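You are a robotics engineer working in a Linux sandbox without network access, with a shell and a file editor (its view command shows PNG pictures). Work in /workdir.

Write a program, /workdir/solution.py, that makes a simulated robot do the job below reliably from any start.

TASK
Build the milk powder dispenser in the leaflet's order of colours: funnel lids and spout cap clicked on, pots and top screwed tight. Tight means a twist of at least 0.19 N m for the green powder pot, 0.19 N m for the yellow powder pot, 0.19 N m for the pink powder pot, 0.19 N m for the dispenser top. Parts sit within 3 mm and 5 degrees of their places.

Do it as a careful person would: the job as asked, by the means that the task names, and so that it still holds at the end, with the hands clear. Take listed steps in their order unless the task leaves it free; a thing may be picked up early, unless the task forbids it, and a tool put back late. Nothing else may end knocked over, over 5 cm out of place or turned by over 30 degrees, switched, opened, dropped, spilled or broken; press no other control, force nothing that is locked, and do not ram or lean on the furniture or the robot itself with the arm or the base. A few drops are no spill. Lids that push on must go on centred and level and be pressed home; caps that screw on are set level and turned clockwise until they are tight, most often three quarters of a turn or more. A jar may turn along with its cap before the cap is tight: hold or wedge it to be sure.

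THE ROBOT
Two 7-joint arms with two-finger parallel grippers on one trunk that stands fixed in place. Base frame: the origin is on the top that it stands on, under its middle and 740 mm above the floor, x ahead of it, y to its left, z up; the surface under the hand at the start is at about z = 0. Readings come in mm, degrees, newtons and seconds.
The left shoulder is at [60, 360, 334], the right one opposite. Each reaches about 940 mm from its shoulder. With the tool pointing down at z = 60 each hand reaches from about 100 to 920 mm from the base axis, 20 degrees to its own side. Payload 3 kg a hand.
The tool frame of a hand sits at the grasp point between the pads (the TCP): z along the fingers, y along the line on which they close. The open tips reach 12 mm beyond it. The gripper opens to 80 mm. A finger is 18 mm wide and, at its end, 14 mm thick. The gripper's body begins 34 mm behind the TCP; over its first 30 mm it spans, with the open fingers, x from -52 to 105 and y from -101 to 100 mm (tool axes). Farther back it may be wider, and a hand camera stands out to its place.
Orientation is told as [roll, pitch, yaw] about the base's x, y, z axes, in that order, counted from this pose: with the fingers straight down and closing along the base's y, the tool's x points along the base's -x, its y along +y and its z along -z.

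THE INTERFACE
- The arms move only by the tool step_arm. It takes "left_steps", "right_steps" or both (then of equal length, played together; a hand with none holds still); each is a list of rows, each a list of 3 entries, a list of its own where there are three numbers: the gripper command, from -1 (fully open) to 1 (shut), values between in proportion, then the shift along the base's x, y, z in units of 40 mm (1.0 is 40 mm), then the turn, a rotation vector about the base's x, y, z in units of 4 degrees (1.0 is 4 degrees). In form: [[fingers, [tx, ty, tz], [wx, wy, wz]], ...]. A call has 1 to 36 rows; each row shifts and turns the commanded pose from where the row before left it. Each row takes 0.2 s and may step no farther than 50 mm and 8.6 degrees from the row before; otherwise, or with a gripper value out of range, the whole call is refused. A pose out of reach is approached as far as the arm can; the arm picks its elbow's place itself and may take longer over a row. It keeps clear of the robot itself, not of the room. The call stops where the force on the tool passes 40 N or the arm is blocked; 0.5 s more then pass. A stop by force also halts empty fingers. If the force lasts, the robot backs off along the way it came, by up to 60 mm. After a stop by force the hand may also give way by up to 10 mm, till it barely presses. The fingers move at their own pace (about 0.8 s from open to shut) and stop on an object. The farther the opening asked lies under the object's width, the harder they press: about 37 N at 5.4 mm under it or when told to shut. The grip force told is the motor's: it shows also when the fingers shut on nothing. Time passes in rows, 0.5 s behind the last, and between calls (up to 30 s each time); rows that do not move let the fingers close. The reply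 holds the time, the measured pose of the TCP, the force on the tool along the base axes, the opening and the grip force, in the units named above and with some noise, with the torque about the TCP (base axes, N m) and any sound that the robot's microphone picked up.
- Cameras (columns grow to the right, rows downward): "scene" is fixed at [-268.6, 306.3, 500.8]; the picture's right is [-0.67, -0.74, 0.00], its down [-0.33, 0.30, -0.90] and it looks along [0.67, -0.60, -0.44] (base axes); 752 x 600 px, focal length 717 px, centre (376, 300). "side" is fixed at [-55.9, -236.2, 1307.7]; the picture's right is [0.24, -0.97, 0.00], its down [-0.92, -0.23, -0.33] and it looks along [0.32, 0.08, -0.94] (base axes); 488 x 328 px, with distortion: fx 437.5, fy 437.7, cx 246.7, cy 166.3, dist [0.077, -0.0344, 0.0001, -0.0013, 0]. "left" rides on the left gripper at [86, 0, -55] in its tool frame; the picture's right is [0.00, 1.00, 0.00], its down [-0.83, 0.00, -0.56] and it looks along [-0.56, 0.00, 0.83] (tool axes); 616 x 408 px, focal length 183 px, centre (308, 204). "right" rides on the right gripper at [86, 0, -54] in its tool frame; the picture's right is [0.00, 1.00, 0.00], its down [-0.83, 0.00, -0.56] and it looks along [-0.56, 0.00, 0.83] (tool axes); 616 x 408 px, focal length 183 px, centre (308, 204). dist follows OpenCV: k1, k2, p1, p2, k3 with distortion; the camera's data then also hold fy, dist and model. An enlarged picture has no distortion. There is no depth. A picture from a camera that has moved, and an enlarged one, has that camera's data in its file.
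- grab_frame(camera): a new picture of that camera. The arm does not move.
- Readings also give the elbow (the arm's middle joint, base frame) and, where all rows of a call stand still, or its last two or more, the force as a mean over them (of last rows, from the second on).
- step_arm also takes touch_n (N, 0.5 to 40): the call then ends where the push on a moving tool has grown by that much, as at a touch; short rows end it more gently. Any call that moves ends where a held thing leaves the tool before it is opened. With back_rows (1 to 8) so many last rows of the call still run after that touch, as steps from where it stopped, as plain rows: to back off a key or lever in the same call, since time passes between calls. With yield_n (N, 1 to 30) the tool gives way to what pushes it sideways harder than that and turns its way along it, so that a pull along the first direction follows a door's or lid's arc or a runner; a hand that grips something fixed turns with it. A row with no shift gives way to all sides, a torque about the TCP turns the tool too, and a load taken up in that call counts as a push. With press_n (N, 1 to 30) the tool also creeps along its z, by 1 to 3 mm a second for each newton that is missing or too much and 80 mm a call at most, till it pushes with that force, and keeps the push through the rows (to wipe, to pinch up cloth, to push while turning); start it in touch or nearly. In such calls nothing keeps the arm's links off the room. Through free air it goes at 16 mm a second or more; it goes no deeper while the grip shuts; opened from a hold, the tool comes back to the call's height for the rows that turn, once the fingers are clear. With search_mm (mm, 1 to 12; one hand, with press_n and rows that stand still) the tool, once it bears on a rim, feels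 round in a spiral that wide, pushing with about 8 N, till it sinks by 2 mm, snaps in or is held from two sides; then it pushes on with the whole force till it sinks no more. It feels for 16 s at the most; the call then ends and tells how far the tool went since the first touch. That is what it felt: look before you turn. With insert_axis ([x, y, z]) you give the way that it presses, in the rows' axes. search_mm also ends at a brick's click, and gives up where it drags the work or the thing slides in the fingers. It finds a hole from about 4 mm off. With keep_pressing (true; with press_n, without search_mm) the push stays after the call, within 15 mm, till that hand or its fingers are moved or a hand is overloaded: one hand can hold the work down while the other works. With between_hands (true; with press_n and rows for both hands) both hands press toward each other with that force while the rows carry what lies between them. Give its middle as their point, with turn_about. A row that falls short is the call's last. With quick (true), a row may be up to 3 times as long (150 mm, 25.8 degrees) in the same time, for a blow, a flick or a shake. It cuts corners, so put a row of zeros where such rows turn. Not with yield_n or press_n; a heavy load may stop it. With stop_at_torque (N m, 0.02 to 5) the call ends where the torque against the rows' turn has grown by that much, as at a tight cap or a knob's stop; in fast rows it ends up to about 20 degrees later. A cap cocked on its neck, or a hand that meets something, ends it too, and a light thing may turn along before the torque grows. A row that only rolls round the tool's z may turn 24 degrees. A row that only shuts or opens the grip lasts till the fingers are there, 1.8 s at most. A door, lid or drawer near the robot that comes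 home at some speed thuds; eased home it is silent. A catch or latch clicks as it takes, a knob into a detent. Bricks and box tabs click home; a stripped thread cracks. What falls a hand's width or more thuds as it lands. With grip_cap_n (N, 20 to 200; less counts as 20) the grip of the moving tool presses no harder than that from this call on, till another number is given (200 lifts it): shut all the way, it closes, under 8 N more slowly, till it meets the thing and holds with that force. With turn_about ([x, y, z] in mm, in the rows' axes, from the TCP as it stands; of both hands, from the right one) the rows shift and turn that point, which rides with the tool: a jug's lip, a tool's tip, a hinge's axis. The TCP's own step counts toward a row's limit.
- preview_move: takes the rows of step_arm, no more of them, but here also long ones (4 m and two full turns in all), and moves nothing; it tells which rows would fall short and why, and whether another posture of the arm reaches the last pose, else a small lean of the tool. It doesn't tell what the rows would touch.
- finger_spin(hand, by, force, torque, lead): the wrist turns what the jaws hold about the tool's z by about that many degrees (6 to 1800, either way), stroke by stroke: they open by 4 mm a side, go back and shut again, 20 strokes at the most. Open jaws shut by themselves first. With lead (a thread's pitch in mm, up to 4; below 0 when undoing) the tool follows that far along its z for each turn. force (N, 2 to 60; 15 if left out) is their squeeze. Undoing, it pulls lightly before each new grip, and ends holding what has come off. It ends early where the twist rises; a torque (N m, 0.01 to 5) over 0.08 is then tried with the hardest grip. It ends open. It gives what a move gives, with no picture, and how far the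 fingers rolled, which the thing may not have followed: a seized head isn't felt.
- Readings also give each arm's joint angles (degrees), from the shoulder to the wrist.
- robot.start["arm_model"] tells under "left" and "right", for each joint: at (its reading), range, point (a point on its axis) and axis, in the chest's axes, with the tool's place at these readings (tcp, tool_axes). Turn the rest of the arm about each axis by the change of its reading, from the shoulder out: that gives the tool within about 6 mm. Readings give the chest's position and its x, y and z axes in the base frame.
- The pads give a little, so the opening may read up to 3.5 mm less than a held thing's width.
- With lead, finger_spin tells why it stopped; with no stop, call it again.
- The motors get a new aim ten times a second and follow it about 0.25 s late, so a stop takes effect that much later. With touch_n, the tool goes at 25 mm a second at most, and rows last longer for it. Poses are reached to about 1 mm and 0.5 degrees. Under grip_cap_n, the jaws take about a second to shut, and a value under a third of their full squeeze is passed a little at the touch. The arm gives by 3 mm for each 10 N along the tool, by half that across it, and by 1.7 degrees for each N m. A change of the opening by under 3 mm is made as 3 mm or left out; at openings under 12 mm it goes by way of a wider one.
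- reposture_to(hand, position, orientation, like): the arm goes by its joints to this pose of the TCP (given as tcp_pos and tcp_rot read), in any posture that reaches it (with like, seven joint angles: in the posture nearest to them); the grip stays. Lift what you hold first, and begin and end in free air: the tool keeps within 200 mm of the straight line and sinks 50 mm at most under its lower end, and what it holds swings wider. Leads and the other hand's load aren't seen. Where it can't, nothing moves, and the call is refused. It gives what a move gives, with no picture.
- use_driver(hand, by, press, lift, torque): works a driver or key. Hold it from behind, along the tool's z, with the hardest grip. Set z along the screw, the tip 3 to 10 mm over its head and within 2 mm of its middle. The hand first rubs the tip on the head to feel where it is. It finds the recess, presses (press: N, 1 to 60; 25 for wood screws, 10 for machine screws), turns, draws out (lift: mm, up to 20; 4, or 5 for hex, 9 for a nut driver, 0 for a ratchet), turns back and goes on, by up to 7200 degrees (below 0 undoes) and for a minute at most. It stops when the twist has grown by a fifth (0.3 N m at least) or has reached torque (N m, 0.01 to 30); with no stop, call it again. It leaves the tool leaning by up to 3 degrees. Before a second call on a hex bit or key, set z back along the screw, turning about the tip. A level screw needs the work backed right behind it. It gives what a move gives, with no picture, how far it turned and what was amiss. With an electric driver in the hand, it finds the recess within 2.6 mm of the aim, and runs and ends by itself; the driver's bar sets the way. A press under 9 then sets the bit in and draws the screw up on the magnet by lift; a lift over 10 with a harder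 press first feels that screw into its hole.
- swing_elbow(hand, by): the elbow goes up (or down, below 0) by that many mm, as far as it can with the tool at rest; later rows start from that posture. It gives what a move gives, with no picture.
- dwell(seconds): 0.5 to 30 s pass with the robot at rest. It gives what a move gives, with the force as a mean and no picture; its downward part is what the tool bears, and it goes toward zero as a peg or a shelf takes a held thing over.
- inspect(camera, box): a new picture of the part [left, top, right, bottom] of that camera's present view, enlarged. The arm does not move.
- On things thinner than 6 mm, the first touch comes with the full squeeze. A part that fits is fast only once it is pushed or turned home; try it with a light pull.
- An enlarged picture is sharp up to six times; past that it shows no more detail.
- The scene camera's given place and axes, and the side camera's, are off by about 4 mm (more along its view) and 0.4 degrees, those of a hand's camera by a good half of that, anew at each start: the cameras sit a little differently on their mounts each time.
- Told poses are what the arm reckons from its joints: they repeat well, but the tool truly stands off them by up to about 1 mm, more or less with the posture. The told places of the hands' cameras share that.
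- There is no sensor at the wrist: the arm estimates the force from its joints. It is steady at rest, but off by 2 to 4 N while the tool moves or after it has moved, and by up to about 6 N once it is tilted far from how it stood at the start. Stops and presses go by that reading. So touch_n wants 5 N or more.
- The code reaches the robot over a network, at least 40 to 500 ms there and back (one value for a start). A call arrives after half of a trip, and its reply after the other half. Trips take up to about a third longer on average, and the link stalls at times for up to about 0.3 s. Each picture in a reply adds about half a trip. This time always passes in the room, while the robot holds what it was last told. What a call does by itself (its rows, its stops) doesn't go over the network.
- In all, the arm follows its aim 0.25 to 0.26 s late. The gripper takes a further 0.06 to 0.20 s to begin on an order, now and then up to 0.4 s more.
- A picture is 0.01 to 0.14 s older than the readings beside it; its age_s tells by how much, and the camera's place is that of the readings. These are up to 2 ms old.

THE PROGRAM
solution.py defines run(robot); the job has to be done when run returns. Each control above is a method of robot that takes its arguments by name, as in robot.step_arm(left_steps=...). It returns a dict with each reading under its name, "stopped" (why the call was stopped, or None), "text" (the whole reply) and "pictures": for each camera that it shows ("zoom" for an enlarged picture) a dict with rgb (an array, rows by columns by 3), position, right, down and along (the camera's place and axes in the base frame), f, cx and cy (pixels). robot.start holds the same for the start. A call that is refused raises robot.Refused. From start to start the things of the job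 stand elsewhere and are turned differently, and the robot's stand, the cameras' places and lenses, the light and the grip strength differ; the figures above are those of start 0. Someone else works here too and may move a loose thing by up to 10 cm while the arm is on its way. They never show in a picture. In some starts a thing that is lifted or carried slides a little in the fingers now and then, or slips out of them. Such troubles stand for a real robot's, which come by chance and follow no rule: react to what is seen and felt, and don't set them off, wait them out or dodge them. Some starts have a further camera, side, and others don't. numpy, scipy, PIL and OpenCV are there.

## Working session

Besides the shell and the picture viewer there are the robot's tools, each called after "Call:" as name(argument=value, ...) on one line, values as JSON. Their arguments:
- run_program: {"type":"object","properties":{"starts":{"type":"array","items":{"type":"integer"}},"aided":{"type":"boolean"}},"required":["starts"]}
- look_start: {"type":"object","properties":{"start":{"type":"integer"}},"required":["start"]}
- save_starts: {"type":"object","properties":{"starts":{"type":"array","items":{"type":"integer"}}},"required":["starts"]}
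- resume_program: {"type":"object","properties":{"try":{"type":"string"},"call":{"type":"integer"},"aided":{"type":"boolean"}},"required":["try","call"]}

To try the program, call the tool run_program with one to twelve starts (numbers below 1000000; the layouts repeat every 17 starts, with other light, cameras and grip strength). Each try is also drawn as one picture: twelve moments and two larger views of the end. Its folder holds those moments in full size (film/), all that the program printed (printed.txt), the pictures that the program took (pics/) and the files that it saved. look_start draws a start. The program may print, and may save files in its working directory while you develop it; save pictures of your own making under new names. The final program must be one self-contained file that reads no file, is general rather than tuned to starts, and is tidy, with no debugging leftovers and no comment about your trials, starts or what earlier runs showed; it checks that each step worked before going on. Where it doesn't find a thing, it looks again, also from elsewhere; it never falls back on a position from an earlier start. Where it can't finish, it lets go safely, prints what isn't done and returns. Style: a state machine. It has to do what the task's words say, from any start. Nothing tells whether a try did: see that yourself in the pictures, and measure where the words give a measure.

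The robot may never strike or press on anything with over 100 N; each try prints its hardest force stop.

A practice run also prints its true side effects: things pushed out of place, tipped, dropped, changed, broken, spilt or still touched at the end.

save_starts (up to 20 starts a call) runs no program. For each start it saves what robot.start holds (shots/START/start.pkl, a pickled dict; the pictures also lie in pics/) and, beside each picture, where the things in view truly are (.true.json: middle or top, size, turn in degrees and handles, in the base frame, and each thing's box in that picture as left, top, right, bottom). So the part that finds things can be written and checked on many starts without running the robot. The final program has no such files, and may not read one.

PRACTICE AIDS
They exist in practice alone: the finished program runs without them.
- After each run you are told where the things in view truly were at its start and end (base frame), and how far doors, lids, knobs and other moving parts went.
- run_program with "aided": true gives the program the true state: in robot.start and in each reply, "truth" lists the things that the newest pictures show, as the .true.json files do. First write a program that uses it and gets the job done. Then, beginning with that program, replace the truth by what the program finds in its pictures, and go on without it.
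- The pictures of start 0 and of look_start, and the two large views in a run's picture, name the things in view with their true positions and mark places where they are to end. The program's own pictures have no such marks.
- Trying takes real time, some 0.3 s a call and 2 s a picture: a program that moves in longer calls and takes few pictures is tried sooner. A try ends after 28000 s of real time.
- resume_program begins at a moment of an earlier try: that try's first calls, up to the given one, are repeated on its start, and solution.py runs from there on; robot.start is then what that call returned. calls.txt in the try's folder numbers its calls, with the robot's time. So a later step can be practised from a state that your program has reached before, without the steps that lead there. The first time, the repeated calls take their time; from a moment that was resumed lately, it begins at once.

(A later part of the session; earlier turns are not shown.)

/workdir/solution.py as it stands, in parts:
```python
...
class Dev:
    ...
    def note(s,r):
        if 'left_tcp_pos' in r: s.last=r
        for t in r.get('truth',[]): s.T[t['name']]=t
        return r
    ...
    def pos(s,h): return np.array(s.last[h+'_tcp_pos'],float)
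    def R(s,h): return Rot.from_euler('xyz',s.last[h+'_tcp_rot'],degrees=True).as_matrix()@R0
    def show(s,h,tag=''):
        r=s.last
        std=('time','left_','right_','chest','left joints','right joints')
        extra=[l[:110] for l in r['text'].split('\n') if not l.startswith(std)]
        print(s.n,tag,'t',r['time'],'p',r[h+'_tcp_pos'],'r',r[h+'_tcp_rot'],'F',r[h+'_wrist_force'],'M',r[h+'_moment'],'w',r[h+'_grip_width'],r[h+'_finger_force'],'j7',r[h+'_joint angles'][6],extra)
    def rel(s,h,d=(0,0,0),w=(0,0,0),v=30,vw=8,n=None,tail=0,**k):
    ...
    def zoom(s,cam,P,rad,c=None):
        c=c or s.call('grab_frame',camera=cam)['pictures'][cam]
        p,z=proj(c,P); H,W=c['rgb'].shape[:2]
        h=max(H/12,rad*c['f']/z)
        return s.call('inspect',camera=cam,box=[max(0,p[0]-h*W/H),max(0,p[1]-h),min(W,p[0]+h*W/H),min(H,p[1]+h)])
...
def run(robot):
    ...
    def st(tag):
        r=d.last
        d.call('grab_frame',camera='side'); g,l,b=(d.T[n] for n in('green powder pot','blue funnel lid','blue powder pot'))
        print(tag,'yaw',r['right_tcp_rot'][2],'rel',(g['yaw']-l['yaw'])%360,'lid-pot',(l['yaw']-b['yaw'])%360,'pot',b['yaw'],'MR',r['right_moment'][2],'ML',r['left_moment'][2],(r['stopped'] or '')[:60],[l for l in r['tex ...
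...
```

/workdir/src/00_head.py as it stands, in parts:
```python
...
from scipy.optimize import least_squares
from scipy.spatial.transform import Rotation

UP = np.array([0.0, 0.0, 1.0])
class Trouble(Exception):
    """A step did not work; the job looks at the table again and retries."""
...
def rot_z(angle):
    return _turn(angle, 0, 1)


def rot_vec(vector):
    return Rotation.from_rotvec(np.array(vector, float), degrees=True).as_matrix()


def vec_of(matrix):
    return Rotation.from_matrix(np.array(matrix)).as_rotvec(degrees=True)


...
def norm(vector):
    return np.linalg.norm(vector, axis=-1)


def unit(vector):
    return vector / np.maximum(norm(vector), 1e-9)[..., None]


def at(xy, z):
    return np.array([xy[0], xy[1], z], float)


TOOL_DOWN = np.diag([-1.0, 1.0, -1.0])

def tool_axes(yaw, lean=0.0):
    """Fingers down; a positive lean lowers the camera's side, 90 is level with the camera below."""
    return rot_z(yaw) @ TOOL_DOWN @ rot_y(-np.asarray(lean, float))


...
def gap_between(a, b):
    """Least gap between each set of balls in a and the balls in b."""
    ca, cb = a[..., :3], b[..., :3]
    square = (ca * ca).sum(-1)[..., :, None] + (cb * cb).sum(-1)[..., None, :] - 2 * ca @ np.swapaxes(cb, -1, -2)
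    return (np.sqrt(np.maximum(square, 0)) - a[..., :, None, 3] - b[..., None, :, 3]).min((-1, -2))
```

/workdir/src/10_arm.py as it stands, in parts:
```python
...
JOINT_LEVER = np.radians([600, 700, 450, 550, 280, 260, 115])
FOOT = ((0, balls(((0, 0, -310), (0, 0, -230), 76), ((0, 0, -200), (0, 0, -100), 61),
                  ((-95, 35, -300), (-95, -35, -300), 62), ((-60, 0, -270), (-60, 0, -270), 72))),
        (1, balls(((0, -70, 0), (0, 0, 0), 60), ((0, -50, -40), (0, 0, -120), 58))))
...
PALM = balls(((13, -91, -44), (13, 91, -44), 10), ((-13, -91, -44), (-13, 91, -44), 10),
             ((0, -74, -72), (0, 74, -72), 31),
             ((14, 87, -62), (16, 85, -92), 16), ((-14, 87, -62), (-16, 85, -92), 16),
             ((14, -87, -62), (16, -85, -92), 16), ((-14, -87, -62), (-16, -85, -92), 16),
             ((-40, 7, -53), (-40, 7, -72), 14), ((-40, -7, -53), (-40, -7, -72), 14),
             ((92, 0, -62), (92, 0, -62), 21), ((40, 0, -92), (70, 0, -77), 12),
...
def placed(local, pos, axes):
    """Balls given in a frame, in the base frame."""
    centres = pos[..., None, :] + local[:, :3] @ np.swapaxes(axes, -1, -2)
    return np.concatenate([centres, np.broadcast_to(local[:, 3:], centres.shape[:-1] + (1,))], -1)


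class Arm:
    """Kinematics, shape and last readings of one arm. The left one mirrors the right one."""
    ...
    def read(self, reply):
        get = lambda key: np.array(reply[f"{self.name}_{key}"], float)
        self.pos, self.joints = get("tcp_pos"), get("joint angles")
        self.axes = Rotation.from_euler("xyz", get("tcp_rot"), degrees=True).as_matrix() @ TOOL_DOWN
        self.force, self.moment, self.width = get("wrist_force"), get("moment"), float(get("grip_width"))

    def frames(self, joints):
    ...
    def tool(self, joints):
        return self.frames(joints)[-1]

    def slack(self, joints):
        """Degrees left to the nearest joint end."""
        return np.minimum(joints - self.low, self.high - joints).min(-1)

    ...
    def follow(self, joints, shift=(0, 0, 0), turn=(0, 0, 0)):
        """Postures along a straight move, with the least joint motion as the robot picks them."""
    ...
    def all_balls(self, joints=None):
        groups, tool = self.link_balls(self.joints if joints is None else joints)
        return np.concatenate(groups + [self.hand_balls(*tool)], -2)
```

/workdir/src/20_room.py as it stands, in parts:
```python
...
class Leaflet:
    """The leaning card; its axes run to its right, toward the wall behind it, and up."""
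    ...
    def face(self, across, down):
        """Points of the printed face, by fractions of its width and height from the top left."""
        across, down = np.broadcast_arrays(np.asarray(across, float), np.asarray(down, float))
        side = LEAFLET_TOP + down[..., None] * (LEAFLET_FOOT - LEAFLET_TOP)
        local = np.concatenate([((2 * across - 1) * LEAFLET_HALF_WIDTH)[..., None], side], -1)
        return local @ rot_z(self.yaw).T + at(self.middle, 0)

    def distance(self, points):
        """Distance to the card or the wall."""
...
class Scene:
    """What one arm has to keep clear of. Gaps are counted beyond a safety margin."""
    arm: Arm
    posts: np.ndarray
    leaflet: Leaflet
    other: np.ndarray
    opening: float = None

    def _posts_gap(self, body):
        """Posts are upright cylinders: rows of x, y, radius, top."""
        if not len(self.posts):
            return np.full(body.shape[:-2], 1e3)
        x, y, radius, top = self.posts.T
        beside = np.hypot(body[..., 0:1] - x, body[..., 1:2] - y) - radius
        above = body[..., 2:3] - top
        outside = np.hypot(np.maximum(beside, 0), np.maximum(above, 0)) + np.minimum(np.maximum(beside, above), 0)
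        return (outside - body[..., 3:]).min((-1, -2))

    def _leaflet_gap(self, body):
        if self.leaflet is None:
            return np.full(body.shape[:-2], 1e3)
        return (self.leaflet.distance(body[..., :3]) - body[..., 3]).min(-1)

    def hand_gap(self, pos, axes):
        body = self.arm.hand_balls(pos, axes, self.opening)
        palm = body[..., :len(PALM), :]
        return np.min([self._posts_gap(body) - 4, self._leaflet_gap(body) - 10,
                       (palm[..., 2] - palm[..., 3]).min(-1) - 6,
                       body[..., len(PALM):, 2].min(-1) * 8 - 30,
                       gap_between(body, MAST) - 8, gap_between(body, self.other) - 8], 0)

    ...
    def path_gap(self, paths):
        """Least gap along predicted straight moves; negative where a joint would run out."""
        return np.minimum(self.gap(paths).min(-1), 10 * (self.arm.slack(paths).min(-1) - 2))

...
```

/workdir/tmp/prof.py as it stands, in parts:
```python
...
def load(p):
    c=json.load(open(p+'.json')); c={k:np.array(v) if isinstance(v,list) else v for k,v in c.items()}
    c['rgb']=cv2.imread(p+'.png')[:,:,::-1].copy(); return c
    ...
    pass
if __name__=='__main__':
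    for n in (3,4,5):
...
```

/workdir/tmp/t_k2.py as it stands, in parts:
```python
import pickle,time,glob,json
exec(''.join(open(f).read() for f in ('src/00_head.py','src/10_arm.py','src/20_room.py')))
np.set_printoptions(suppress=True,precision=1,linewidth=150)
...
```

```bash
cd /workdir && python3 - <<'E'
s=open('src/20_room.py').read()
s=s.replace("""    opening: float = None

""","""    opening: float = None
    at_table: bool = False

""")
s=s.replace("""        palm = body[..., :len(PALM), :]
        return np.min([self._posts_gap(body) - 4, self._leaflet_gap(body) - 10,
                       (palm[..., 2] - palm[..., 3]).min(-1) - 6,
                       body[..., len(PALM):, 2].min(-1) * 8 - 30,
""","""        raised = body[..., :len(PALM), :] if self.at_table else body
        return np.min([self._posts_gap(body) - 4, self._leaflet_gap(body) - 10,
                       (raised[..., 2] - raised[..., 3]).min(-1) - 6,
""")
open('src/20_room.py','w').write(s)
E
cat > src/15_parts.py <<'E'

# --------------------------------------------------------------------- parts

@dataclass(frozen=True)
class Kind:
    """A round part. Heights count from its foot; lands and seats from the foot of the part it goes on."""
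    name: str
    radius: float
    height: float
    grip_height: float
    grip_width: float
    opening: float
    lands: float
    seats: float
    screws: bool


POT = Kind("powder pot", 29.0, 52.0, 36.0, 58.0, 80.0, 13.4, 8.0, True)
LID = Kind("funnel lid", 29.0, 24.0, 20.5, 50.0, 76.0, 47.0, 46.0, False)
CAP = Kind("spout cap", 13.5, 12.0, 14.5, 27.0, 50.0, 19.0, 17.5, False)
TOP = Kind("dispenser top", 29.0, 28.0, 20.0, 58.0, 80.0, 13.4, 8.0, True)
COLOURS = ("blue", "green", "yellow", "pink")


@dataclass(eq=False)
class Part:
    kind: Kind
    colour: str
    xy: np.ndarray = None
    foot: float = 0.0

    @property
    def name(self):
        return self.kind.name if self.colour == "white" else f"{self.colour} {self.kind.name}"

    @property
    def top(self):
        return self.foot + self.kind.height

    def posts(self):
        """Upright cylinders that enclose the part: x, y, radius, top."""
        if self.kind is LID:
            return [[*self.xy, 29.0, self.foot + 9], [*self.xy, 25.0, self.foot + 16], [*self.xy, 11.0, self.top]]
        return [[*self.xy, self.kind.radius, self.top]]


def load_balls(radius, foot, top):
    """Balls in the tool frame for a held cylinder whose foot and top lie that far beyond the grasp point."""
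    size = min(12.0, radius * 0.6)
    ring = rot_z(np.arange(0, 360, 45))[:, :2, 0] * (radius - size + 1)
    levels = np.linspace(foot - size + 1, min(top + size, foot - size + 1), int((foot - top) / 30) + 1)
    return np.array([[x, y, z, size] for z in levels for x, y in ring])


class Table:
    """What is known of the things on the table."""

    def __init__(self):
        self.parts = [Part(kind, colour) for colour in COLOURS for kind in (POT, LID)]
        self.parts += [Part(CAP, "white"), Part(TOP, "white")]
        self.stack = []
        self.held = None
        self.leaflet = None

    def part(self, kind, colour):
        return next(p for p in self.parts if p.kind is kind and p.colour == colour)

    def loose(self):
        return [p for p in self.parts if p not in self.stack and p is not self.held]

    def move_stack(self, xy):
        for part in self.stack:
            part.xy = np.array(xy[:2], float)

    def seat_of(self, part):
        """The part of the stack that this one goes on."""
        return next(p for p in reversed(self.stack) if p.kind is (POT if part.kind is LID else LID) and p is not part)

    def posts(self, without=()):
        shown = [p for p in self.parts if p.xy is not None and p is not self.held and p not in without]
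        return np.array([post for p in shown for post in p.posts()], float).reshape(-1, 4)

E
cat > src/30_rig.py <<'E'

# -------------------------------------------------------------------- moving

class Rig:
    """The robot's controls, with the readings of both arms kept up to date."""

    def __init__(self, robot):
        self.robot = robot
        self.arms = [Arm(name, robot.start) for name in ("right", "left")]
        self.sounds = []

    def other(self, arm):
        return self.arms[arm is self.arms[0]]

    def call(self, control, **arguments):
        try:
            reply = getattr(self.robot, control)(**arguments)
        except self.robot.Refused as refusal:
            raise Trouble(f"{control} was refused: {refusal}") from refusal
        if "left_tcp_pos" in reply:
            for arm in self.arms:
                arm.read(reply)
        self.sounds += [line for line in reply["text"].split("\n") if line.startswith("heard")]
        return reply

    def heard(self, *words):
        return any(word in sound for sound in self.sounds for word in words)

    def step(self, arm, shift=(0, 0, 0), turn=(0, 0, 0), pace=20.0, spin=8.0, rows=1, may_stop=False, **options):
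        """Shifts and turns the tool evenly. Tells whether the move was stopped early."""
        count = int(np.ceil(max(norm(shift) / pace, norm(turn) / spin, rows)))
        row = [float(1 - arm.opening / 40), (np.array(shift) / count / 40).tolist(), (np.array(turn) / count / 4).tolist()]
        for done in range(0, count, 36):
            reply = self.call("step_arm", **{f"{arm.name}_steps": [row] * min(36, count - done)}, **options)
            if reply["stopped"] and not may_stop:
                raise Trouble(f"the {arm.name} hand was stopped: {reply['stopped']}")
            if "out of reach" in reply["text"]:
                raise Trouble(f"the {arm.name} hand fell short")
            if reply["stopped"]:
                return True
        return False

    def move(self, arm, pos, axes=None, **options):
        """Straight move to a pose."""
        turn = np.zeros(3) if axes is None else vec_of(axes @ arm.axes.T)
        return self.step(arm, pos - arm.pos, turn, **options)

    def settle(self, arm, pos, axes, within=0.5):
        """Straight move, repeated until the measured pose agrees."""
        for _ in range(3):
            if norm(pos - arm.pos) <= within and norm(vec_of(axes @ arm.axes.T)) <= within:
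                break
            self.move(arm, pos, axes, pace=12.0)

    def grip(self, arm, opening, **options):
        arm.opening = opening
        self.step(arm, **options)

    def travel(self, scene, goal):
        """Moves by the joints along a free route."""
        arm = scene.arm
        route = scene.route(arm.joints, goal)
        if route is None:
            raise Trouble(f"no free way for the {arm.name} arm")
        for start, end in zip([arm.joints] + route, route):
            self._reposture(arm, start, end)

    def _reposture(self, arm, start, end, depth=0):
        """One line in joint space, cut into pieces along which the tool goes nearly straight."""
        span = np.abs(end - start)
        if span.max() < 0.3:
            return
        track = arm.tool(np.linspace(start, end, 9))[0]
        straight = norm(track - np.linspace(track[0], track[-1], 9)).max() < 40 and span[:6].max() < 70
        if straight or depth >= 4:
            pos, axes = arm.tool(end)
            angles = Rotation.from_matrix(axes @ TOOL_DOWN).as_euler("xyz", degrees=True)
            try:
                reply = self.call("reposture_to", hand=arm.name, position=pos.tolist(),
                                  orientation=angles.tolist(), like=end.tolist())
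            except Trouble:
                if depth >= 2:
                    raise
            else:
                if reply["stopped"] or norm(arm.pos - pos) > 8:
                    raise Trouble(f"the {arm.name} arm did not arrive: {reply['stopped']}")
                return
        middle = (start + end) / 2
        self._reposture(arm, start, middle, depth + 1)
        self._reposture(arm, middle, end, depth + 1)

E
cat > src/40_plan.py <<'E'

# ------------------------------------------------------------------ planning

HOVER = 60.0
PEEK = np.array([-52.0, 0.0, 38.0])
STROKE = 185.0
TWIST_ROOM = 40.0
STANDOFF = 65.0
HOLD_BELOW = 11.0
YAWS = np.arange(-180.0, 180.0, 15.0)


@dataclass
class Choice:
    """A way to do something with one arm; its path begins where the arm has to travel to."""
    score: float
    arm: Arm
    axes: np.ndarray
    path: np.ndarray


def peek_shift(axes):
    """From where a held part lands to where the hand's camera sees the stack past it."""
    return PEEK[0] * unit(axes[:, 0] * [1, 1, 0]) + PEEK[2] * UP


class Planner:
    """Picks arms, postures and places that keep clear of everything known."""

    def __init__(self, rig, table):
        self.rig, self.table = rig, table

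    def scene(self, arm, without=(), other=None, **options):
        """By default the other arm counts as it stands."""
        other = self.rig.other(arm).all_balls() if other is None else other
        return Scene(arm, self.table.posts(without), self.table.leaflet, other, **options)

    def scene_alone(self, arm, without=(), **options):
        """The other arm is taken to make way, so only its foot and shoulder count."""
        other = self.rig.other(arm)
        foot = np.vstack([placed(FOOT[0][1], *other.frames(other.joints)[0]), [*other.shoulder, 95.0]])
        return self.scene(arm, without, foot, **options)

    @staticmethod
    def _comfort(arm, paths):
        """Prefers room at the joints' ends, the elbow up, and little motion from where the arm stands."""
        first = paths[:, 0]
        elbow = arm.frames(first)[4][0][:, 2]
        return (0.4 * np.minimum(arm.slack(paths).min(-1), 15) - 0.03 * np.maximum(560 - elbow, 0)
                - 0.03 * np.abs(first[:, 2]) - 0.003 * (np.abs(first - arm.joints) @ JOINT_LEVER))

    def _ways(self, scene, poses, approach, step=8.0, keep=240):
        """Free ways into the given tool poses, best first. approach(joints, axes) gives the paths to check."""
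        arm = scene.arm
        poses = [(pos, axes) for pos, axes in poses if scene.hand_gap(pos, axes) > 0]
        found = [(axes, joints) for pos, axes in poses for joints in arm.postures(pos, axes, step)]
        if not found:
            return []
        axes, joints = (np.array(column) for column in zip(*found))
        gap = scene.gap(joints)
        rank = np.where(gap > 0, np.minimum(gap, 18) + self._comfort(arm, joints[:, None]), -np.inf)
        best = [i for i in np.argsort(-rank)[:keep] if gap[i] > 0]
        if not best:
            return []
        paths = approach(joints[best], axes[best])
        gap = scene.path_gap(paths)
        score = np.minimum(gap, 18) + self._comfort(arm, paths)
        return [Choice(score[k], arm, axes[best[k]], paths[k]) for k in np.argsort(-score) if gap[k] > 0]

    def grasps(self, arm, part, xy=None, lean=0.0, without=(), rise=HOVER):
        """Ways to take a part from above, or to set it down at xy."""
        scene = self.scene_alone(arm, [part, *without], opening=part.kind.opening, at_table=True)
        pos = at(part.xy if xy is None else xy, part.foot + part.kind.grip_height)
        return self._ways(scene, [(pos, tool_axes(yaw, lean)) for yaw in YAWS],
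                          lambda joints, _: arm.follow(joints, rise * UP)[:, ::-1])

    def fittings(self, arm, part, xy, foot):
        """Ways to bring a part onto the stack and, if it screws, through one stroke."""
        def approach(joints, axes):
            above = arm.follow(joints, PEEK[2] * UP)
            aside = arm.follow(above[:, -1], np.array([peek_shift(a) for a in axes]) * [1, 1, 0])
            turned = arm.follow(joints, turn=-STROKE * UP)[:, ::3] if part.kind.screws else joints[:, None]
            return np.concatenate([aside[:, ::-2], above[:, ::-2], turned], 1)

        scene = self.scene_alone(arm, [part, *self.table.stack], opening=part.kind.opening, at_table=True)
        pos = at(xy, foot + part.kind.grip_height)
        return self._ways(scene, [(pos, tool_axes(yaw)) for yaw in YAWS[::2]], approach, step=10.0, keep=120)

    def hold(self, turner, part):
        """The least lift of the stack at which the other hand can take the lid under a part from the side.

        Gives the turner's roll before it grips, the lift, and the holder's way in."""
        holder = self.rig.other(turner)
        level = part.foot - HOLD_BELOW
        own = self.scene_alone(turner, self.table.stack, opening=part.kind.opening)
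        for lift in np.arange(max(0.0, 122 - level), max(231 - level, 45), 22.0):
            found = []
            for roll in (45.0, 90.0, 135.0, 180.0):
                rolled = turner.follow(turner.joints, turn=roll * UP)
                lifted = turner.follow(rolled[-1], lift * UP)
                twisted = turner.follow(lifted[-1], turn=-TWIST_ROOM * UP)
                if own.path_gap(np.concatenate([rolled, lifted, twisted])) <= 0:
                    continue
                other = np.concatenate([turner.all_balls(joints) for joints in (twisted[0], twisted[-1])])
                scene = self.scene(holder, self.table.stack, other, opening=80.0)
                pos = at(part.xy, level + lift)
                ways = self._ways(scene, [(pos, tool_axes(yaw, 90.0)) for yaw in YAWS],
                                  lambda joints, axes: holder.follow(joints, -STANDOFF * axes[:, :, 2])[:, ::-2], keep=40)
                found += [(roll, lift, way) for way in ways[:3]]
            if found:
                yield from sorted(found, key=lambda option: -option[2].score)

    def way_out(self, arm, needed):
        """A posture in which this arm is out of the space that the other one needs; None if it is already."""
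        if gap_between(arm.all_balls(), needed) > 70:
            return None
        options = []
        for bearing in np.arange(-80.0, 71.0, 15.0):
            heading = bearing * arm.mirror[1]
            for reach, height in ((330, 560), (430, 480), (560, 420)):
                pos = at(arm.shoulder[:2] + reach * rot_z(heading)[:2, 0], height)
                joints = arm.postures(pos, tool_axes(heading), step=3.0, slack=8.0)
                options += list(joints[np.argsort(np.abs(joints[:, 2]) + np.abs(joints[:, 4]))[:1]])
        options = np.array(options)
        gap = self.scene(arm).gap(options)
        away = np.array([gap_between(arm.all_balls(joints), needed) for joints in options])
        score = np.minimum(away, 170) + 2 * np.minimum(gap, 25) - 0.02 * (np.abs(options - arm.joints) @ JOINT_LEVER)
        return options[np.argmax(np.where(gap > 0, score, -np.inf))]

    def free_spots(self, part, room):
        """Places between the robot and the things that were found, so on the table, with room around them."""
        known = [p.xy for p in self.table.parts if p.xy is not None] + [arm.shoulder[:2] for arm in self.rig.arms]
        known += list(self.table.leaflet.face([0, 1], 1)[:, :2])
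        hull = cv2.convexHull(np.array(known, np.float32))
        grid = np.stack(np.meshgrid(np.arange(120.0, 700, 20), np.arange(-500.0, 400, 20)), -1).reshape(-1, 2)
        grid = grid[[cv2.pointPolygonTest(hull, tuple(xy), True) > 10 for xy in grid]]
        if part.xy is not None:
            grid = np.vstack([part.xy, grid])
        posts = self.table.posts([part])
        free = (norm(grid[:, None] - posts[:, :2]) - posts[:, 2]).min(-1) - part.kind.radius
        points = np.c_[grid, np.full(len(grid), 100.0)]
        walls = np.minimum(self.table.leaflet.distance(points), norm(grid) - 80)
        return grid[(free >= room) & (walls >= 135)]

    def site(self, steps):
        """Where the stack shall stand: in easy reach of both arms, and in the way of no part that is fetched later."""
        base, *later = steps
        spots = self.free_spots(base, 14.0)
        reach = np.array([norm(spots - arm.shoulder[:2]) for arm in self.rig.arms])
        margin = np.minimum(reach.min(0) - 300, 760 - reach.max(0))
        spots, margin = spots[margin > 0], margin[margin > 0]
        if not len(spots):
            raise Trouble("there is no free place to build on")
        worst, total = np.full(len(spots), 30.0), np.zeros(len(spots))
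        for i, part in enumerate(later):
            height = 52.0 + 27 * i + 18 * (i > 0)
            best = np.full(len(spots), -30.0)
            for arm in self.rig.arms:
                ways = self.grasps(arm, part, without=steps[:i + 1])
                for way in ways[::len(ways) // 40 + 1]:
                    body = arm.all_balls(way.path[-1])
                    body = body[body[:, 2] - body[:, 3] < height + 10]
                    gap = (norm(spots[:, None] - body[:, :2]) - body[:, 3]).min(-1) - base.kind.radius - 8
                    best = np.maximum(best, np.minimum(gap, 30) - max(0.0, 10 - way.score))
            if best.max() > -30:
                worst, total = np.minimum(worst, best), total + best
        stays = norm(spots - base.xy) < 1
        return spots[np.argmax(worst + 0.1 * total + 0.2 * np.minimum(margin, 80) + 6 * stays)]

E
cat > src/60_job.py <<'E'

# ----------------------------------------------------------------------- job

TWIST_NEEDED = 0.19
TWIST_AIMED = 0.45


class Job:
    """The state machine. Each state does one thing, checks it and names the next state."""

    def __init__(self, robot):
        self.rig = Rig(robot)
        self.table = Table()
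        self.plan = Planner(self.rig, self.table)
        self.eyes = Eyes(self.rig, self.table, self.plan)
        self.steps = []
        self.site = None
        self.arm = None
        self.offset = self.tilt = None
        self.troubles = {}

    @property
    def part(self):
        return self.steps[len(self.table.stack)]

    def run(self):
        state = self.survey
        while state:
            try:
                state = state()
            except Trouble as trouble:
                print(f"{state.__name__}: {trouble}")
                raise

    # -- shared moves

    def go(self, choice, *later):
        """Has the other arm make way, then travels to the start of the chosen path."""
        arm = choice.arm
        postures = [*np.linspace(arm.joints, choice.path[0], 5)[1:], *choice.path[::3], *later]
        other = self.rig.other(arm)
        away = self.plan.way_out(other, np.concatenate([arm.all_balls(joints) for joints in postures]))
        if away is not None:
            self.rig.travel(self.plan.scene(other), away)
        self.rig.travel(self.plan.scene(arm), choice.path[0])

    def tool_pose(self, foot, axes):
        """The tool's pose that sets the held part upright with its foot there, turned about as given."""
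        up = axes @ self.tilt
        swing = np.cross(up, UP)
        axes = rot_vec(unit(swing) * np.degrees(np.arctan2(norm(swing), up @ UP))) @ axes
        return foot - axes @ self.offset, axes

    def let_go(self, arm, kind):
        self.rig.grip(arm, kind.opening)
        arm.load = np.zeros((0, 4))
        self.table.held = None

    def ease(self, arm):
        """Takes the push off, so that the hand stays put when it opens."""
        self.rig.step(arm, rows=5, press_n=2.0)

    # -- states

    def survey(self):
        order = self.eyes.survey()
        self.steps = [self.table.part(kind, colour) for colour in order for kind in (POT, LID)]
        self.steps += [self.table.part(CAP, "white"), self.table.part(TOP, "white")]
        return self.choose_site

    def choose_site(self):
        base = self.steps[0]
        self.site = self.plan.site(self.steps)
        if norm(self.site - base.xy) < 1:
            self.table.stack.append(base)
        return self.approach

    def approach(self):
        part = self.part
        ways = [way for arm in self.rig.arms for way in self.plan.grasps(arm, part)[:1]]
        if not ways:
            raise Trouble(f"no hand can reach the {part.name}")
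        way = max(ways, key=lambda w: w.score)
        self.arm = way.arm
        if abs(self.arm.opening - part.kind.opening) > 1:
            self.rig.grip(self.arm, part.kind.opening)
        self.go(way)
        return self.grasp

    def grasp(self):
        arm, part = self.arm, self.part
        planned = part.xy
        if not self.eyes.locate(arm, part) or norm(part.xy - planned) > 8:
            return self.approach
        axes = tool_axes(np.degrees(np.arctan2(-arm.axes[1, 0], -arm.axes[0, 0])))
        pos = at(part.xy, part.kind.grip_height)
        self.rig.move(arm, pos + (part.top + 18 - pos[2]) * UP, axes)
        if self.rig.move(arm, pos, axes, pace=5.0, touch_n=9.0, may_stop=True):
            raise Trouble(f"the fingers met something over the {part.name}")
        self.rig.settle(arm, pos, axes, within=0.7)
        self.rig.grip(arm, 0.0)
        if abs(arm.width - part.kind.grip_width + 1) > 5:
            raise Trouble(f"the fingers shut to {arm.width} mm on the {part.name}")
        self.table.held = part
        self.offset, self.tilt = arm.axes.T @ (at(part.xy, 0) - arm.pos), arm.axes.T @ UP
        arm.load = load_balls(part.kind.radius, self.offset[2], self.offset[2] - part.kind.height)
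        self.eyes.in_hand(arm, part, self.offset, self.tilt)
        self.rig.step(arm, HOVER * UP, pace=12.0)
        return self.carry if self.table.stack else self.set_base

    def set_base(self):
        arm, part = self.arm, self.part
        ways = self.plan.grasps(arm, part, self.site)
        if not ways:
            raise Trouble("the place to build on is out of reach")
        self.go(ways[0])
        self.offset, self.tilt = self.eyes.in_hand(arm, part, self.offset, self.tilt)
        pos, axes = self.tool_pose(at(self.site, 0), ways[0].axes)
        self.rig.move(arm, pos + 6 * UP, axes, pace=12.0)
        self.rig.step(arm, -10 * UP, pace=1.0, touch_n=6.0, may_stop=True)
        part.xy = (arm.pos + arm.axes @ self.offset)[:2]
        self.let_go(arm, part.kind)
        self.table.stack.append(part)
        self.rig.step(arm, HOVER * UP)
        return self.approach

    def carry(self):
        arm, part = self.arm, self.part
        seat = self.table.seat_of(part)
        ways = self.plan.fittings(arm, part, seat.xy, seat.foot + part.kind.lands)
        if not ways:
            raise Trouble(f"the {arm.name} hand cannot bring the {part.name} onto the stack")
        self.go(ways[0])
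        return self.set_on

    def set_on(self):
        arm, part = self.arm, self.part
        seat = self.table.seat_of(part)
        planned = seat.xy
        self.offset, self.tilt = self.eyes.in_hand(arm, part, self.offset, self.tilt)
        if not self.eyes.locate_stack(arm) or norm(seat.xy - planned) > 15:
            return self.carry
        lands = seat.foot + part.kind.lands
        pos, axes = self.tool_pose(at(seat.xy, lands), arm.axes)
        self.rig.move(arm, pos + (self.table.stack[-1].top + 8 - lands) * UP, axes, pace=12.0)
        self.rig.settle(arm, pos + 9 * UP, axes)
        self.rig.sounds.clear()
        self.rig.step(arm, -14 * UP, pace=1.0, touch_n=6.0, may_stop=True)
        foot = (arm.pos + arm.axes @ self.offset)[2]
        print(f"{part.name} landed at {foot - seat.foot:.1f}")
        if foot > lands + 2.5:
            raise Trouble(f"the {part.name} sits {foot - lands:.1f} mm too high")
        return self.screw if part.kind.screws else self.click

    def mounted(self):
        arm, part = self.arm, self.part
        part.foot = self.table.seat_of(part).foot + part.kind.seats
        self.table.stack.append(part)
        self.table.move_stack(arm.pos + arm.axes @ self.offset)
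        self.let_go(arm, part.kind)

    def click(self):
        arm, part = self.arm, self.part
        for force in (14.0, 30.0, 30.0):
            if not self.rig.heard("snap", "click"):
                self.rig.step(arm, rows=8, press_n=force, may_stop=True)
        self.ease(arm)
        print(f"{part.name} pressed to {(arm.pos + arm.axes @ self.offset)[2] - self.table.seat_of(part).foot:.1f}", self.rig.sounds)
        if not self.rig.heard("snap", "click"):
            raise Trouble(f"the {part.name} did not click")
        self.mounted()
        return self.withdraw

    def screw(self):
        arm, part = self.arm, self.part
        start = arm.pos[2]
        for stroke in range(3):
            if stroke:
                self.rig.grip(arm, part.kind.opening)
                self.rig.step(arm, turn=STROKE * UP, spin=20.0)
                self.rig.grip(arm, 0.0)
            self.rig.step(arm, turn=-STROKE * UP, press_n=12.0 if stroke < 2 else 24.0)
            self.ease(arm)
            print(f"{part.name} stroke {stroke} sank {start - arm.pos[2]:.1f}", self.rig.sounds)
            self.eyes.debug(part)
        self.mounted()
        return self.tighten

    def tighten(self):
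        arm, part = self.arm, self.table.stack[-1]
        holder = self.rig.other(arm)
        for roll, lift, way in self.plan.hold(arm, part):
            break
        else:
            raise Trouble("the other hand cannot reach the lid")
        print("hold", roll, lift, way.score, way.path[0].round())
        self.rig.step(arm, turn=roll * UP, spin=20.0)
        if holder.opening < 80:
            self.rig.grip(holder, 80.0)
        self.rig.travel(self.plan.scene(holder), way.path[0])
        self.rig.grip(arm, 0.0)
        before = arm.pos
        if lift:
            self.rig.step(arm, lift * UP, pace=10.0)
        pos = at(arm.pos, part.foot - HOLD_BELOW + arm.pos[2] - before[2])
        self.rig.move(holder, pos - 40 * way.axes[:, 2], way.axes, pace=12.0)
        self.rig.move(holder, pos, way.axes, pace=8.0)
        self.rig.settle(holder, pos, way.axes, within=0.7)
        self.rig.grip(holder, 0.0)
        zero, twists = holder.moment[2], []
        for _ in range(int(TWIST_ROOM / 2)):
            self.rig.step(arm, turn=-2 * UP)
            twists.append(round(zero - holder.moment[2], 2))
            if twists[-1] >= TWIST_AIMED:
                break
        print(f"{part.name} twists {twists}", holder.width, holder.force, arm.force, self.rig.sounds)
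        self.eyes.debug(part)
        self.rig.grip(holder, 80.0)
        self.rig.step(holder, -STANDOFF * way.axes[:, 2], pace=12.0)
        if lift:
            self.rig.step(arm, (before[2] + 5 - arm.pos[2]) * UP, pace=10.0)
            self.rig.step(arm, -9 * UP, pace=1.0, touch_n=6.0, may_stop=True)
        self.table.move_stack(arm.pos)
        self.rig.grip(arm, part.kind.opening)
        return self.withdraw

    def withdraw(self):
        self.rig.step(self.arm, HOVER * UP)
        self.eyes.locate_stack(self.arm)
        return self.approach if len(self.table.stack) < len(self.steps) else None


def run(robot):
    Job(robot).run()
E
cat > tmp/eyes_truth.py <<'E'

import pickle, time
class Eyes:
    """Development stand-in: true positions, while saving the pictures that vision will use."""
    def __init__(self, rig, table, plan):
        self.rig, self.table, self.plan = rig, table, plan
        self.T = {}; self.n = 0; self.log = []; self.calls = 0
        self.note(rig.robot.start)
        call = rig.call
        def spy(control, **k):
            r = call(control, **k); self.note(r); self.calls += 1
            extra = [l for l in r['text'].split('\n') if 'heard' in l or 'reach' in l or 'left the' in l or 'slid' in l or 'slip' in l]
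            if extra and control != 'inspect': print('   call', self.calls, control, [e[:200] for e in extra])
            return r
        rig.call = spy
    def note(self, r):
        for t in r.get('truth', []): self.T[t['name']] = t
    def shot(self, tag, arm, box=None, part=None):
        r = self.rig.call('inspect', camera=arm.name, box=[float(x) for x in box]) if box is not None else self.rig.call('grab_frame', camera=arm.name)
        c = r['pictures']['zoom' if box is not None else arm.name]
        d = dict(c); d['rgb'] = cv2.imencode('.png', c['rgb'])[1]
        self.log.append(dict(tag=tag, arm=arm.name, cam=d, part=part and part.name, truth=dict(self.T), joints={a.name: a.joints for a in self.rig.arms}, width={a.name: a.width for a in self.rig.arms}, pos=arm.pos, axes=arm.axes, stack=[p.name for p in self.table.stack], held=self.table.held and self.table.held.name))
        pickle.dump(self.log[-1], open(f'shot_{len(self.log):03d}.pkl', 'wb'))
        return c
    def zoom(self, tag, arm, P, size, part):
        eye = arm.pos + arm.axes @ [86, 0, -55]; d = (P - eye) @ arm.axes
        z = d @ [-.563, 0, .826]; u = 308 + 183.4 * d[1] / z; v = 204 + 183.4 * (d @ [-.826, 0, -.563]) / z
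        h = max(34, size * 183.4 / z); v = np.clip(v, h, 408 - h)
        return self.shot(tag, arm, [u - 1.51 * h, v - h, u + 1.51 * h, v + h], part)
    def sync(self):
        for p in self.table.loose():
            if p.name in self.T:
                xy = np.array(self.T[p.name]['centre'][:2])
                if p.xy is not None and norm(xy - p.xy) > 2: print('   MOVED', p.name, p.xy, self.T[p.name])
                p.xy = xy
    def survey(self):
        L = self.T['dispenser leaflet']; self.table.leaflet = Leaflet(np.array(L['centre'][:2]), L['yaw']); self.sync()
        right, left = self.rig.arms
        for arm in self.rig.arms: self.rig.step(arm, (480 - arm.pos[2]) * UP, pace=35.0)
        self.rig.move(left, np.array([380., 90, 480]), pace=35.0)
        self.rig.move(right, np.array([330., -400, 480]), pace=35.0)
        for arm in self.rig.arms: self.shot('survey', arm)
        self.zoom('survey', left, np.array([*L['centre'][:2], 130.]), 260, None)
        for arm, turn in ((right, 100), (left, -130)):
            self.rig.step(arm, turn=turn * UP, spin=20.0); self.shot('survey', arm)
        return COLOURS
    def locate(self, arm, part):
        self.shot('hover', arm, None, part); self.sync()
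        self.zoom('locate', arm, at(part.xy, part.kind.height / 2), 50, part)
        return True
    def in_hand(self, arm, part, offset, tilt):
        self.zoom('hand', arm, arm.pos + arm.axes @ (offset + tilt * part.kind.height / 2), 50, part)
        t = self.T[part.name]
        c = arm.axes.T @ (np.array(t['centre']) - arm.pos); e = c - (offset + tilt * part.kind.height / 2)
        if norm(e) > 1.8 or t['tilt']: print('   SLID', part.name, e.round(1), t['tilt'], arm.width)
        return (offset + e * [1, 0, 1] if norm(e) > 1.8 else offset), tilt
    def locate_stack(self, arm):
        top = self.table.stack[-1]
        self.zoom('stack', arm, at(top.xy, top.top - 15), 55, top)
        xy = np.array(self.T[top.name]['centre'][:2])
        if norm(xy - top.xy) > 2.5: print('   STACK MOVED', top.xy, xy)
        self.table.move_stack(xy)
        return True
    def debug(self, part):
        self.rig.call('grab_frame', camera='side')
        seat = self.table.seat_of(part); a, b, c = self.T[part.name], self.T[seat.name], self.T[self.table.stack[0].name]
        print('      rel', (a['yaw'] - b['yaw']) % 360, 'z', a['foot_top_z'][0] - b['foot_top_z'][0], 'base', c['centre'], c['yaw'], c['tilt'])
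E
cat > tmp/mock.py <<'E'
"""Kinematic stand-in for the robot, to test planning without the simulator."""
import sys,pickle,glob,json,time,os,copy
import numpy as np
class Mock:
    class Refused(Exception): pass
    def __init__(s,ns,i,things=None):
        s.ns=ns; st=pickle.load(open(f'/workdir/shots/{i}/start.pkl','rb'))
        s.T={}
        for f in glob.glob(f'/workdir/shots/{i}/pics/*.true.json'):
            for t in json.load(open(f))['things']: s.T[t['name']]=t
        if things: things(s.T)
        s.A={h:ns['Arm'](h,st) for h in('left','right')}; s.J={h:a.joints for h,a in s.A.items()}; s.W={'left':80.,'right':80.}
        s.held={}; s.tw=0; s.n=0; s.stack=[]; s.travel=0
        s.start=dict(st,truth=list(copy.deepcopy(s.T).values()))
    def reply(s,text='',stopped=None):
        ns=s.ns; r={'text':text,'stopped':stopped,'truth':list(copy.deepcopy(s.T).values()),'pictures':{}}; s.n+=1
        for h,a in s.A.items():
            p,R=a.tool(s.J[h]); r.update({h+'_tcp_pos':p,h+'_tcp_rot':ns['Rotation'].from_matrix(R@ns['TOOL_DOWN']).as_euler('xyz',degrees=True),h+'_joint angles':s.J[h],h+'_wrist_force':[0,0,0],h+'_moment':[0,0,-s.tw],h+'_grip_width':s.W[h]})
        return r
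    def setj(s,h,J):
        d=s.A[h].tool(J)[0]-s.A[h].tool(s.J[h])[0]; s.J[h]=J
        if s.held.get(h):
            for n in (s.stack if s.held[h] in s.stack and len(s.stack)>1 else [s.held[h]]): s.T[n]['centre']=list(np.array(s.T[n]['centre'])+d)
    def step_arm(s,left_steps=None,right_steps=None,**k):
        h='left' if left_steps else 'right'; rows=left_steps or right_steps; a=s.A[h]
        sh=np.sum([r[1] for r in rows],0)*40; tu=np.sum([r[2] for r in rows],0)*4; w=(1-rows[0][0])*40; text=''; stop=None
        p,R=a.tool(s.J[h])
        if w<1 and s.W[h]>w and not s.held.get(h) and abs(R[2,2])>.5:
            n=min(s.T,key=lambda n:np.linalg.norm(np.array(s.T[n]['centre'])-p)+(0 if not s.stack or n not in s.stack[:-1] else 99)); s.held[h]=n; s.W[h]=49 if 'lid' in n else s.T[n]['size'][0]
        elif w<1 and abs(R[2,2])<.5: s.W[h]=58
        elif w>1: s.W[h]=w; s.held[h]=None; s.tw=0
        if abs(tu[2]+2)<.01: s.tw+=.2
        if 'touch_n' in k and s.held.get(h):
            n=s.held[h]; t=s.T[n]; foot=t['centre'][2]-t['size'][2]/2
            if n in s.stack or not s.stack and 'pot' in n: floor=s.stack.index(n)//2*54 if n in s.stack else 0
            else:
                if not s.stack: s.stack.append('blue powder pot')
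                b=[m for m in s.stack if ('pot' if 'lid' in n else 'lid') in m][-1]; floor=s.T[b]['centre'][2]-s.T[b]['size'][2]/2+(47 if 'lid' in n else 19 if 'cap' in n else 13.4)
            if foot+sh[2]<floor: sh[2]=floor-foot; stop='touch'; s.pending=n
        if k.get('press_n',0)>5 and s.held.get(h):
            n=s.held[h]
            if n not in s.stack:
                sh[2]-=1 if 'lid' in n else 1.5 if 'cap' in n else 5.4; text='heard: snap' if 'lid' in n or 'cap' in n else ''
                s.setj(h,a.follow(s.J[h],sh)[-1]); sh=sh*0; s.stack.append(n)
        path=a.follow(s.J[h],sh,tu)
        if a.slack(path).min()<0: text='out of reach'
        s.setj(h,path[-1])
        if stop and not s.stack: s.stack.append(s.pending)
        return s.reply(text,stop)
    def reposture_to(s,hand,position,orientation,like):
        s.travel+=1; s.setj(hand,np.array(like)); return s.reply()
    def pic(s,key):
        r=s.reply(); r['pictures']={key:{'rgb':np.zeros((4,4,3),np.uint8)}}; return r
    def grab_frame(s,camera): return s.pic(camera)
    def inspect(s,camera,box): return s.pic('zoom')
    def dwell(s,seconds): return s.reply()
if __name__=='__main__':
    import io,contextlib,warnings,traceback
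    warnings.simplefilter('ignore')
    src=open('/workdir/solution.py').read(); os.makedirs('/tmp/mock',exist_ok=True); os.chdir('/tmp/mock')
    for i in map(int,sys.argv[1:]):
        ns={'__name__':'__main__'}; exec(src,ns); m=Mock(ns,i); t=time.time(); out=io.StringIO(); err=''
        try:
            with contextlib.redirect_stdout(out): j=ns['Job'](m); j.run()
        except Exception as e: err=traceback.format_exc()[-600:] if 'Trouble' not in type(e).__name__ else str(e)
        print(i,'%.0fs'%(time.time()-t),'calls',m.n,'travel',m.travel,'site',j.site,len(j.table.stack),err,[l[5:22] for l in out.getvalue().split('\n') if l.startswith('hold')],flush=True)
E
cat > tmp/build_truth.sh <<'E'
cd /workdir; cat src/00_head.py src/10_arm.py src/15_parts.py src/20_room.py src/30_rig.py src/40_plan.py tmp/eyes_truth.py src/60_job.py > solution.py
E
sh tmp/build_truth.sh; export OPENBLAS_NUM_THREADS=1; python3 tmp/mock.py 0 1 2 3 & python3 tmp/mock.py 4 5 6 7; wait
```

```text
0 13s calls 335 travel 71 site [ 484. -239.] 10 the other hand cannot reach the lid ['90.0 79.0 -0.8873', '45.0 25.0 0.90007', '90.0 0.0 9.751619']
4 13s calls 346 travel 69 site [380.   0.] 10 the other hand cannot reach the lid ['180.0 79.0 2.2973', '135.0 25.0 1.3198', '180.0 0.0 9.22895']
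5 4s calls 29 travel 6 site [260.   0.] 1 no hand can reach the blue funnel lid []
1 10s calls 166 travel 31 site [320. -80.] 5 no free way for the left arm ['180.0 101.0 3.958', '45.0 47.0 2.04044']
6 16s calls 356 travel 79 site [280. -40.] 10 the other hand cannot reach the lid ['135.0 79.0 -4.093', '180.0 25.0 -3.512', '180.0 0.0 1.81754']
2 12s calls 337 travel 60 site [ 440. -120.] 10 the other hand cannot reach the lid ['180.0 79.0 -2.125', '45.0 25.0 0.87063', '45.0 0.0 9.677003']
7 6s calls 28 travel 4 site [ 420. -100.] 1 no free way for the left arm []
3 13s calls 342 travel 65 site [320. -80.] 10 the other hand cannot reach the lid ['180.0 79.0 0.6113', '45.0 25.0 2.18347', '45.0 0.0 6.630428']
```

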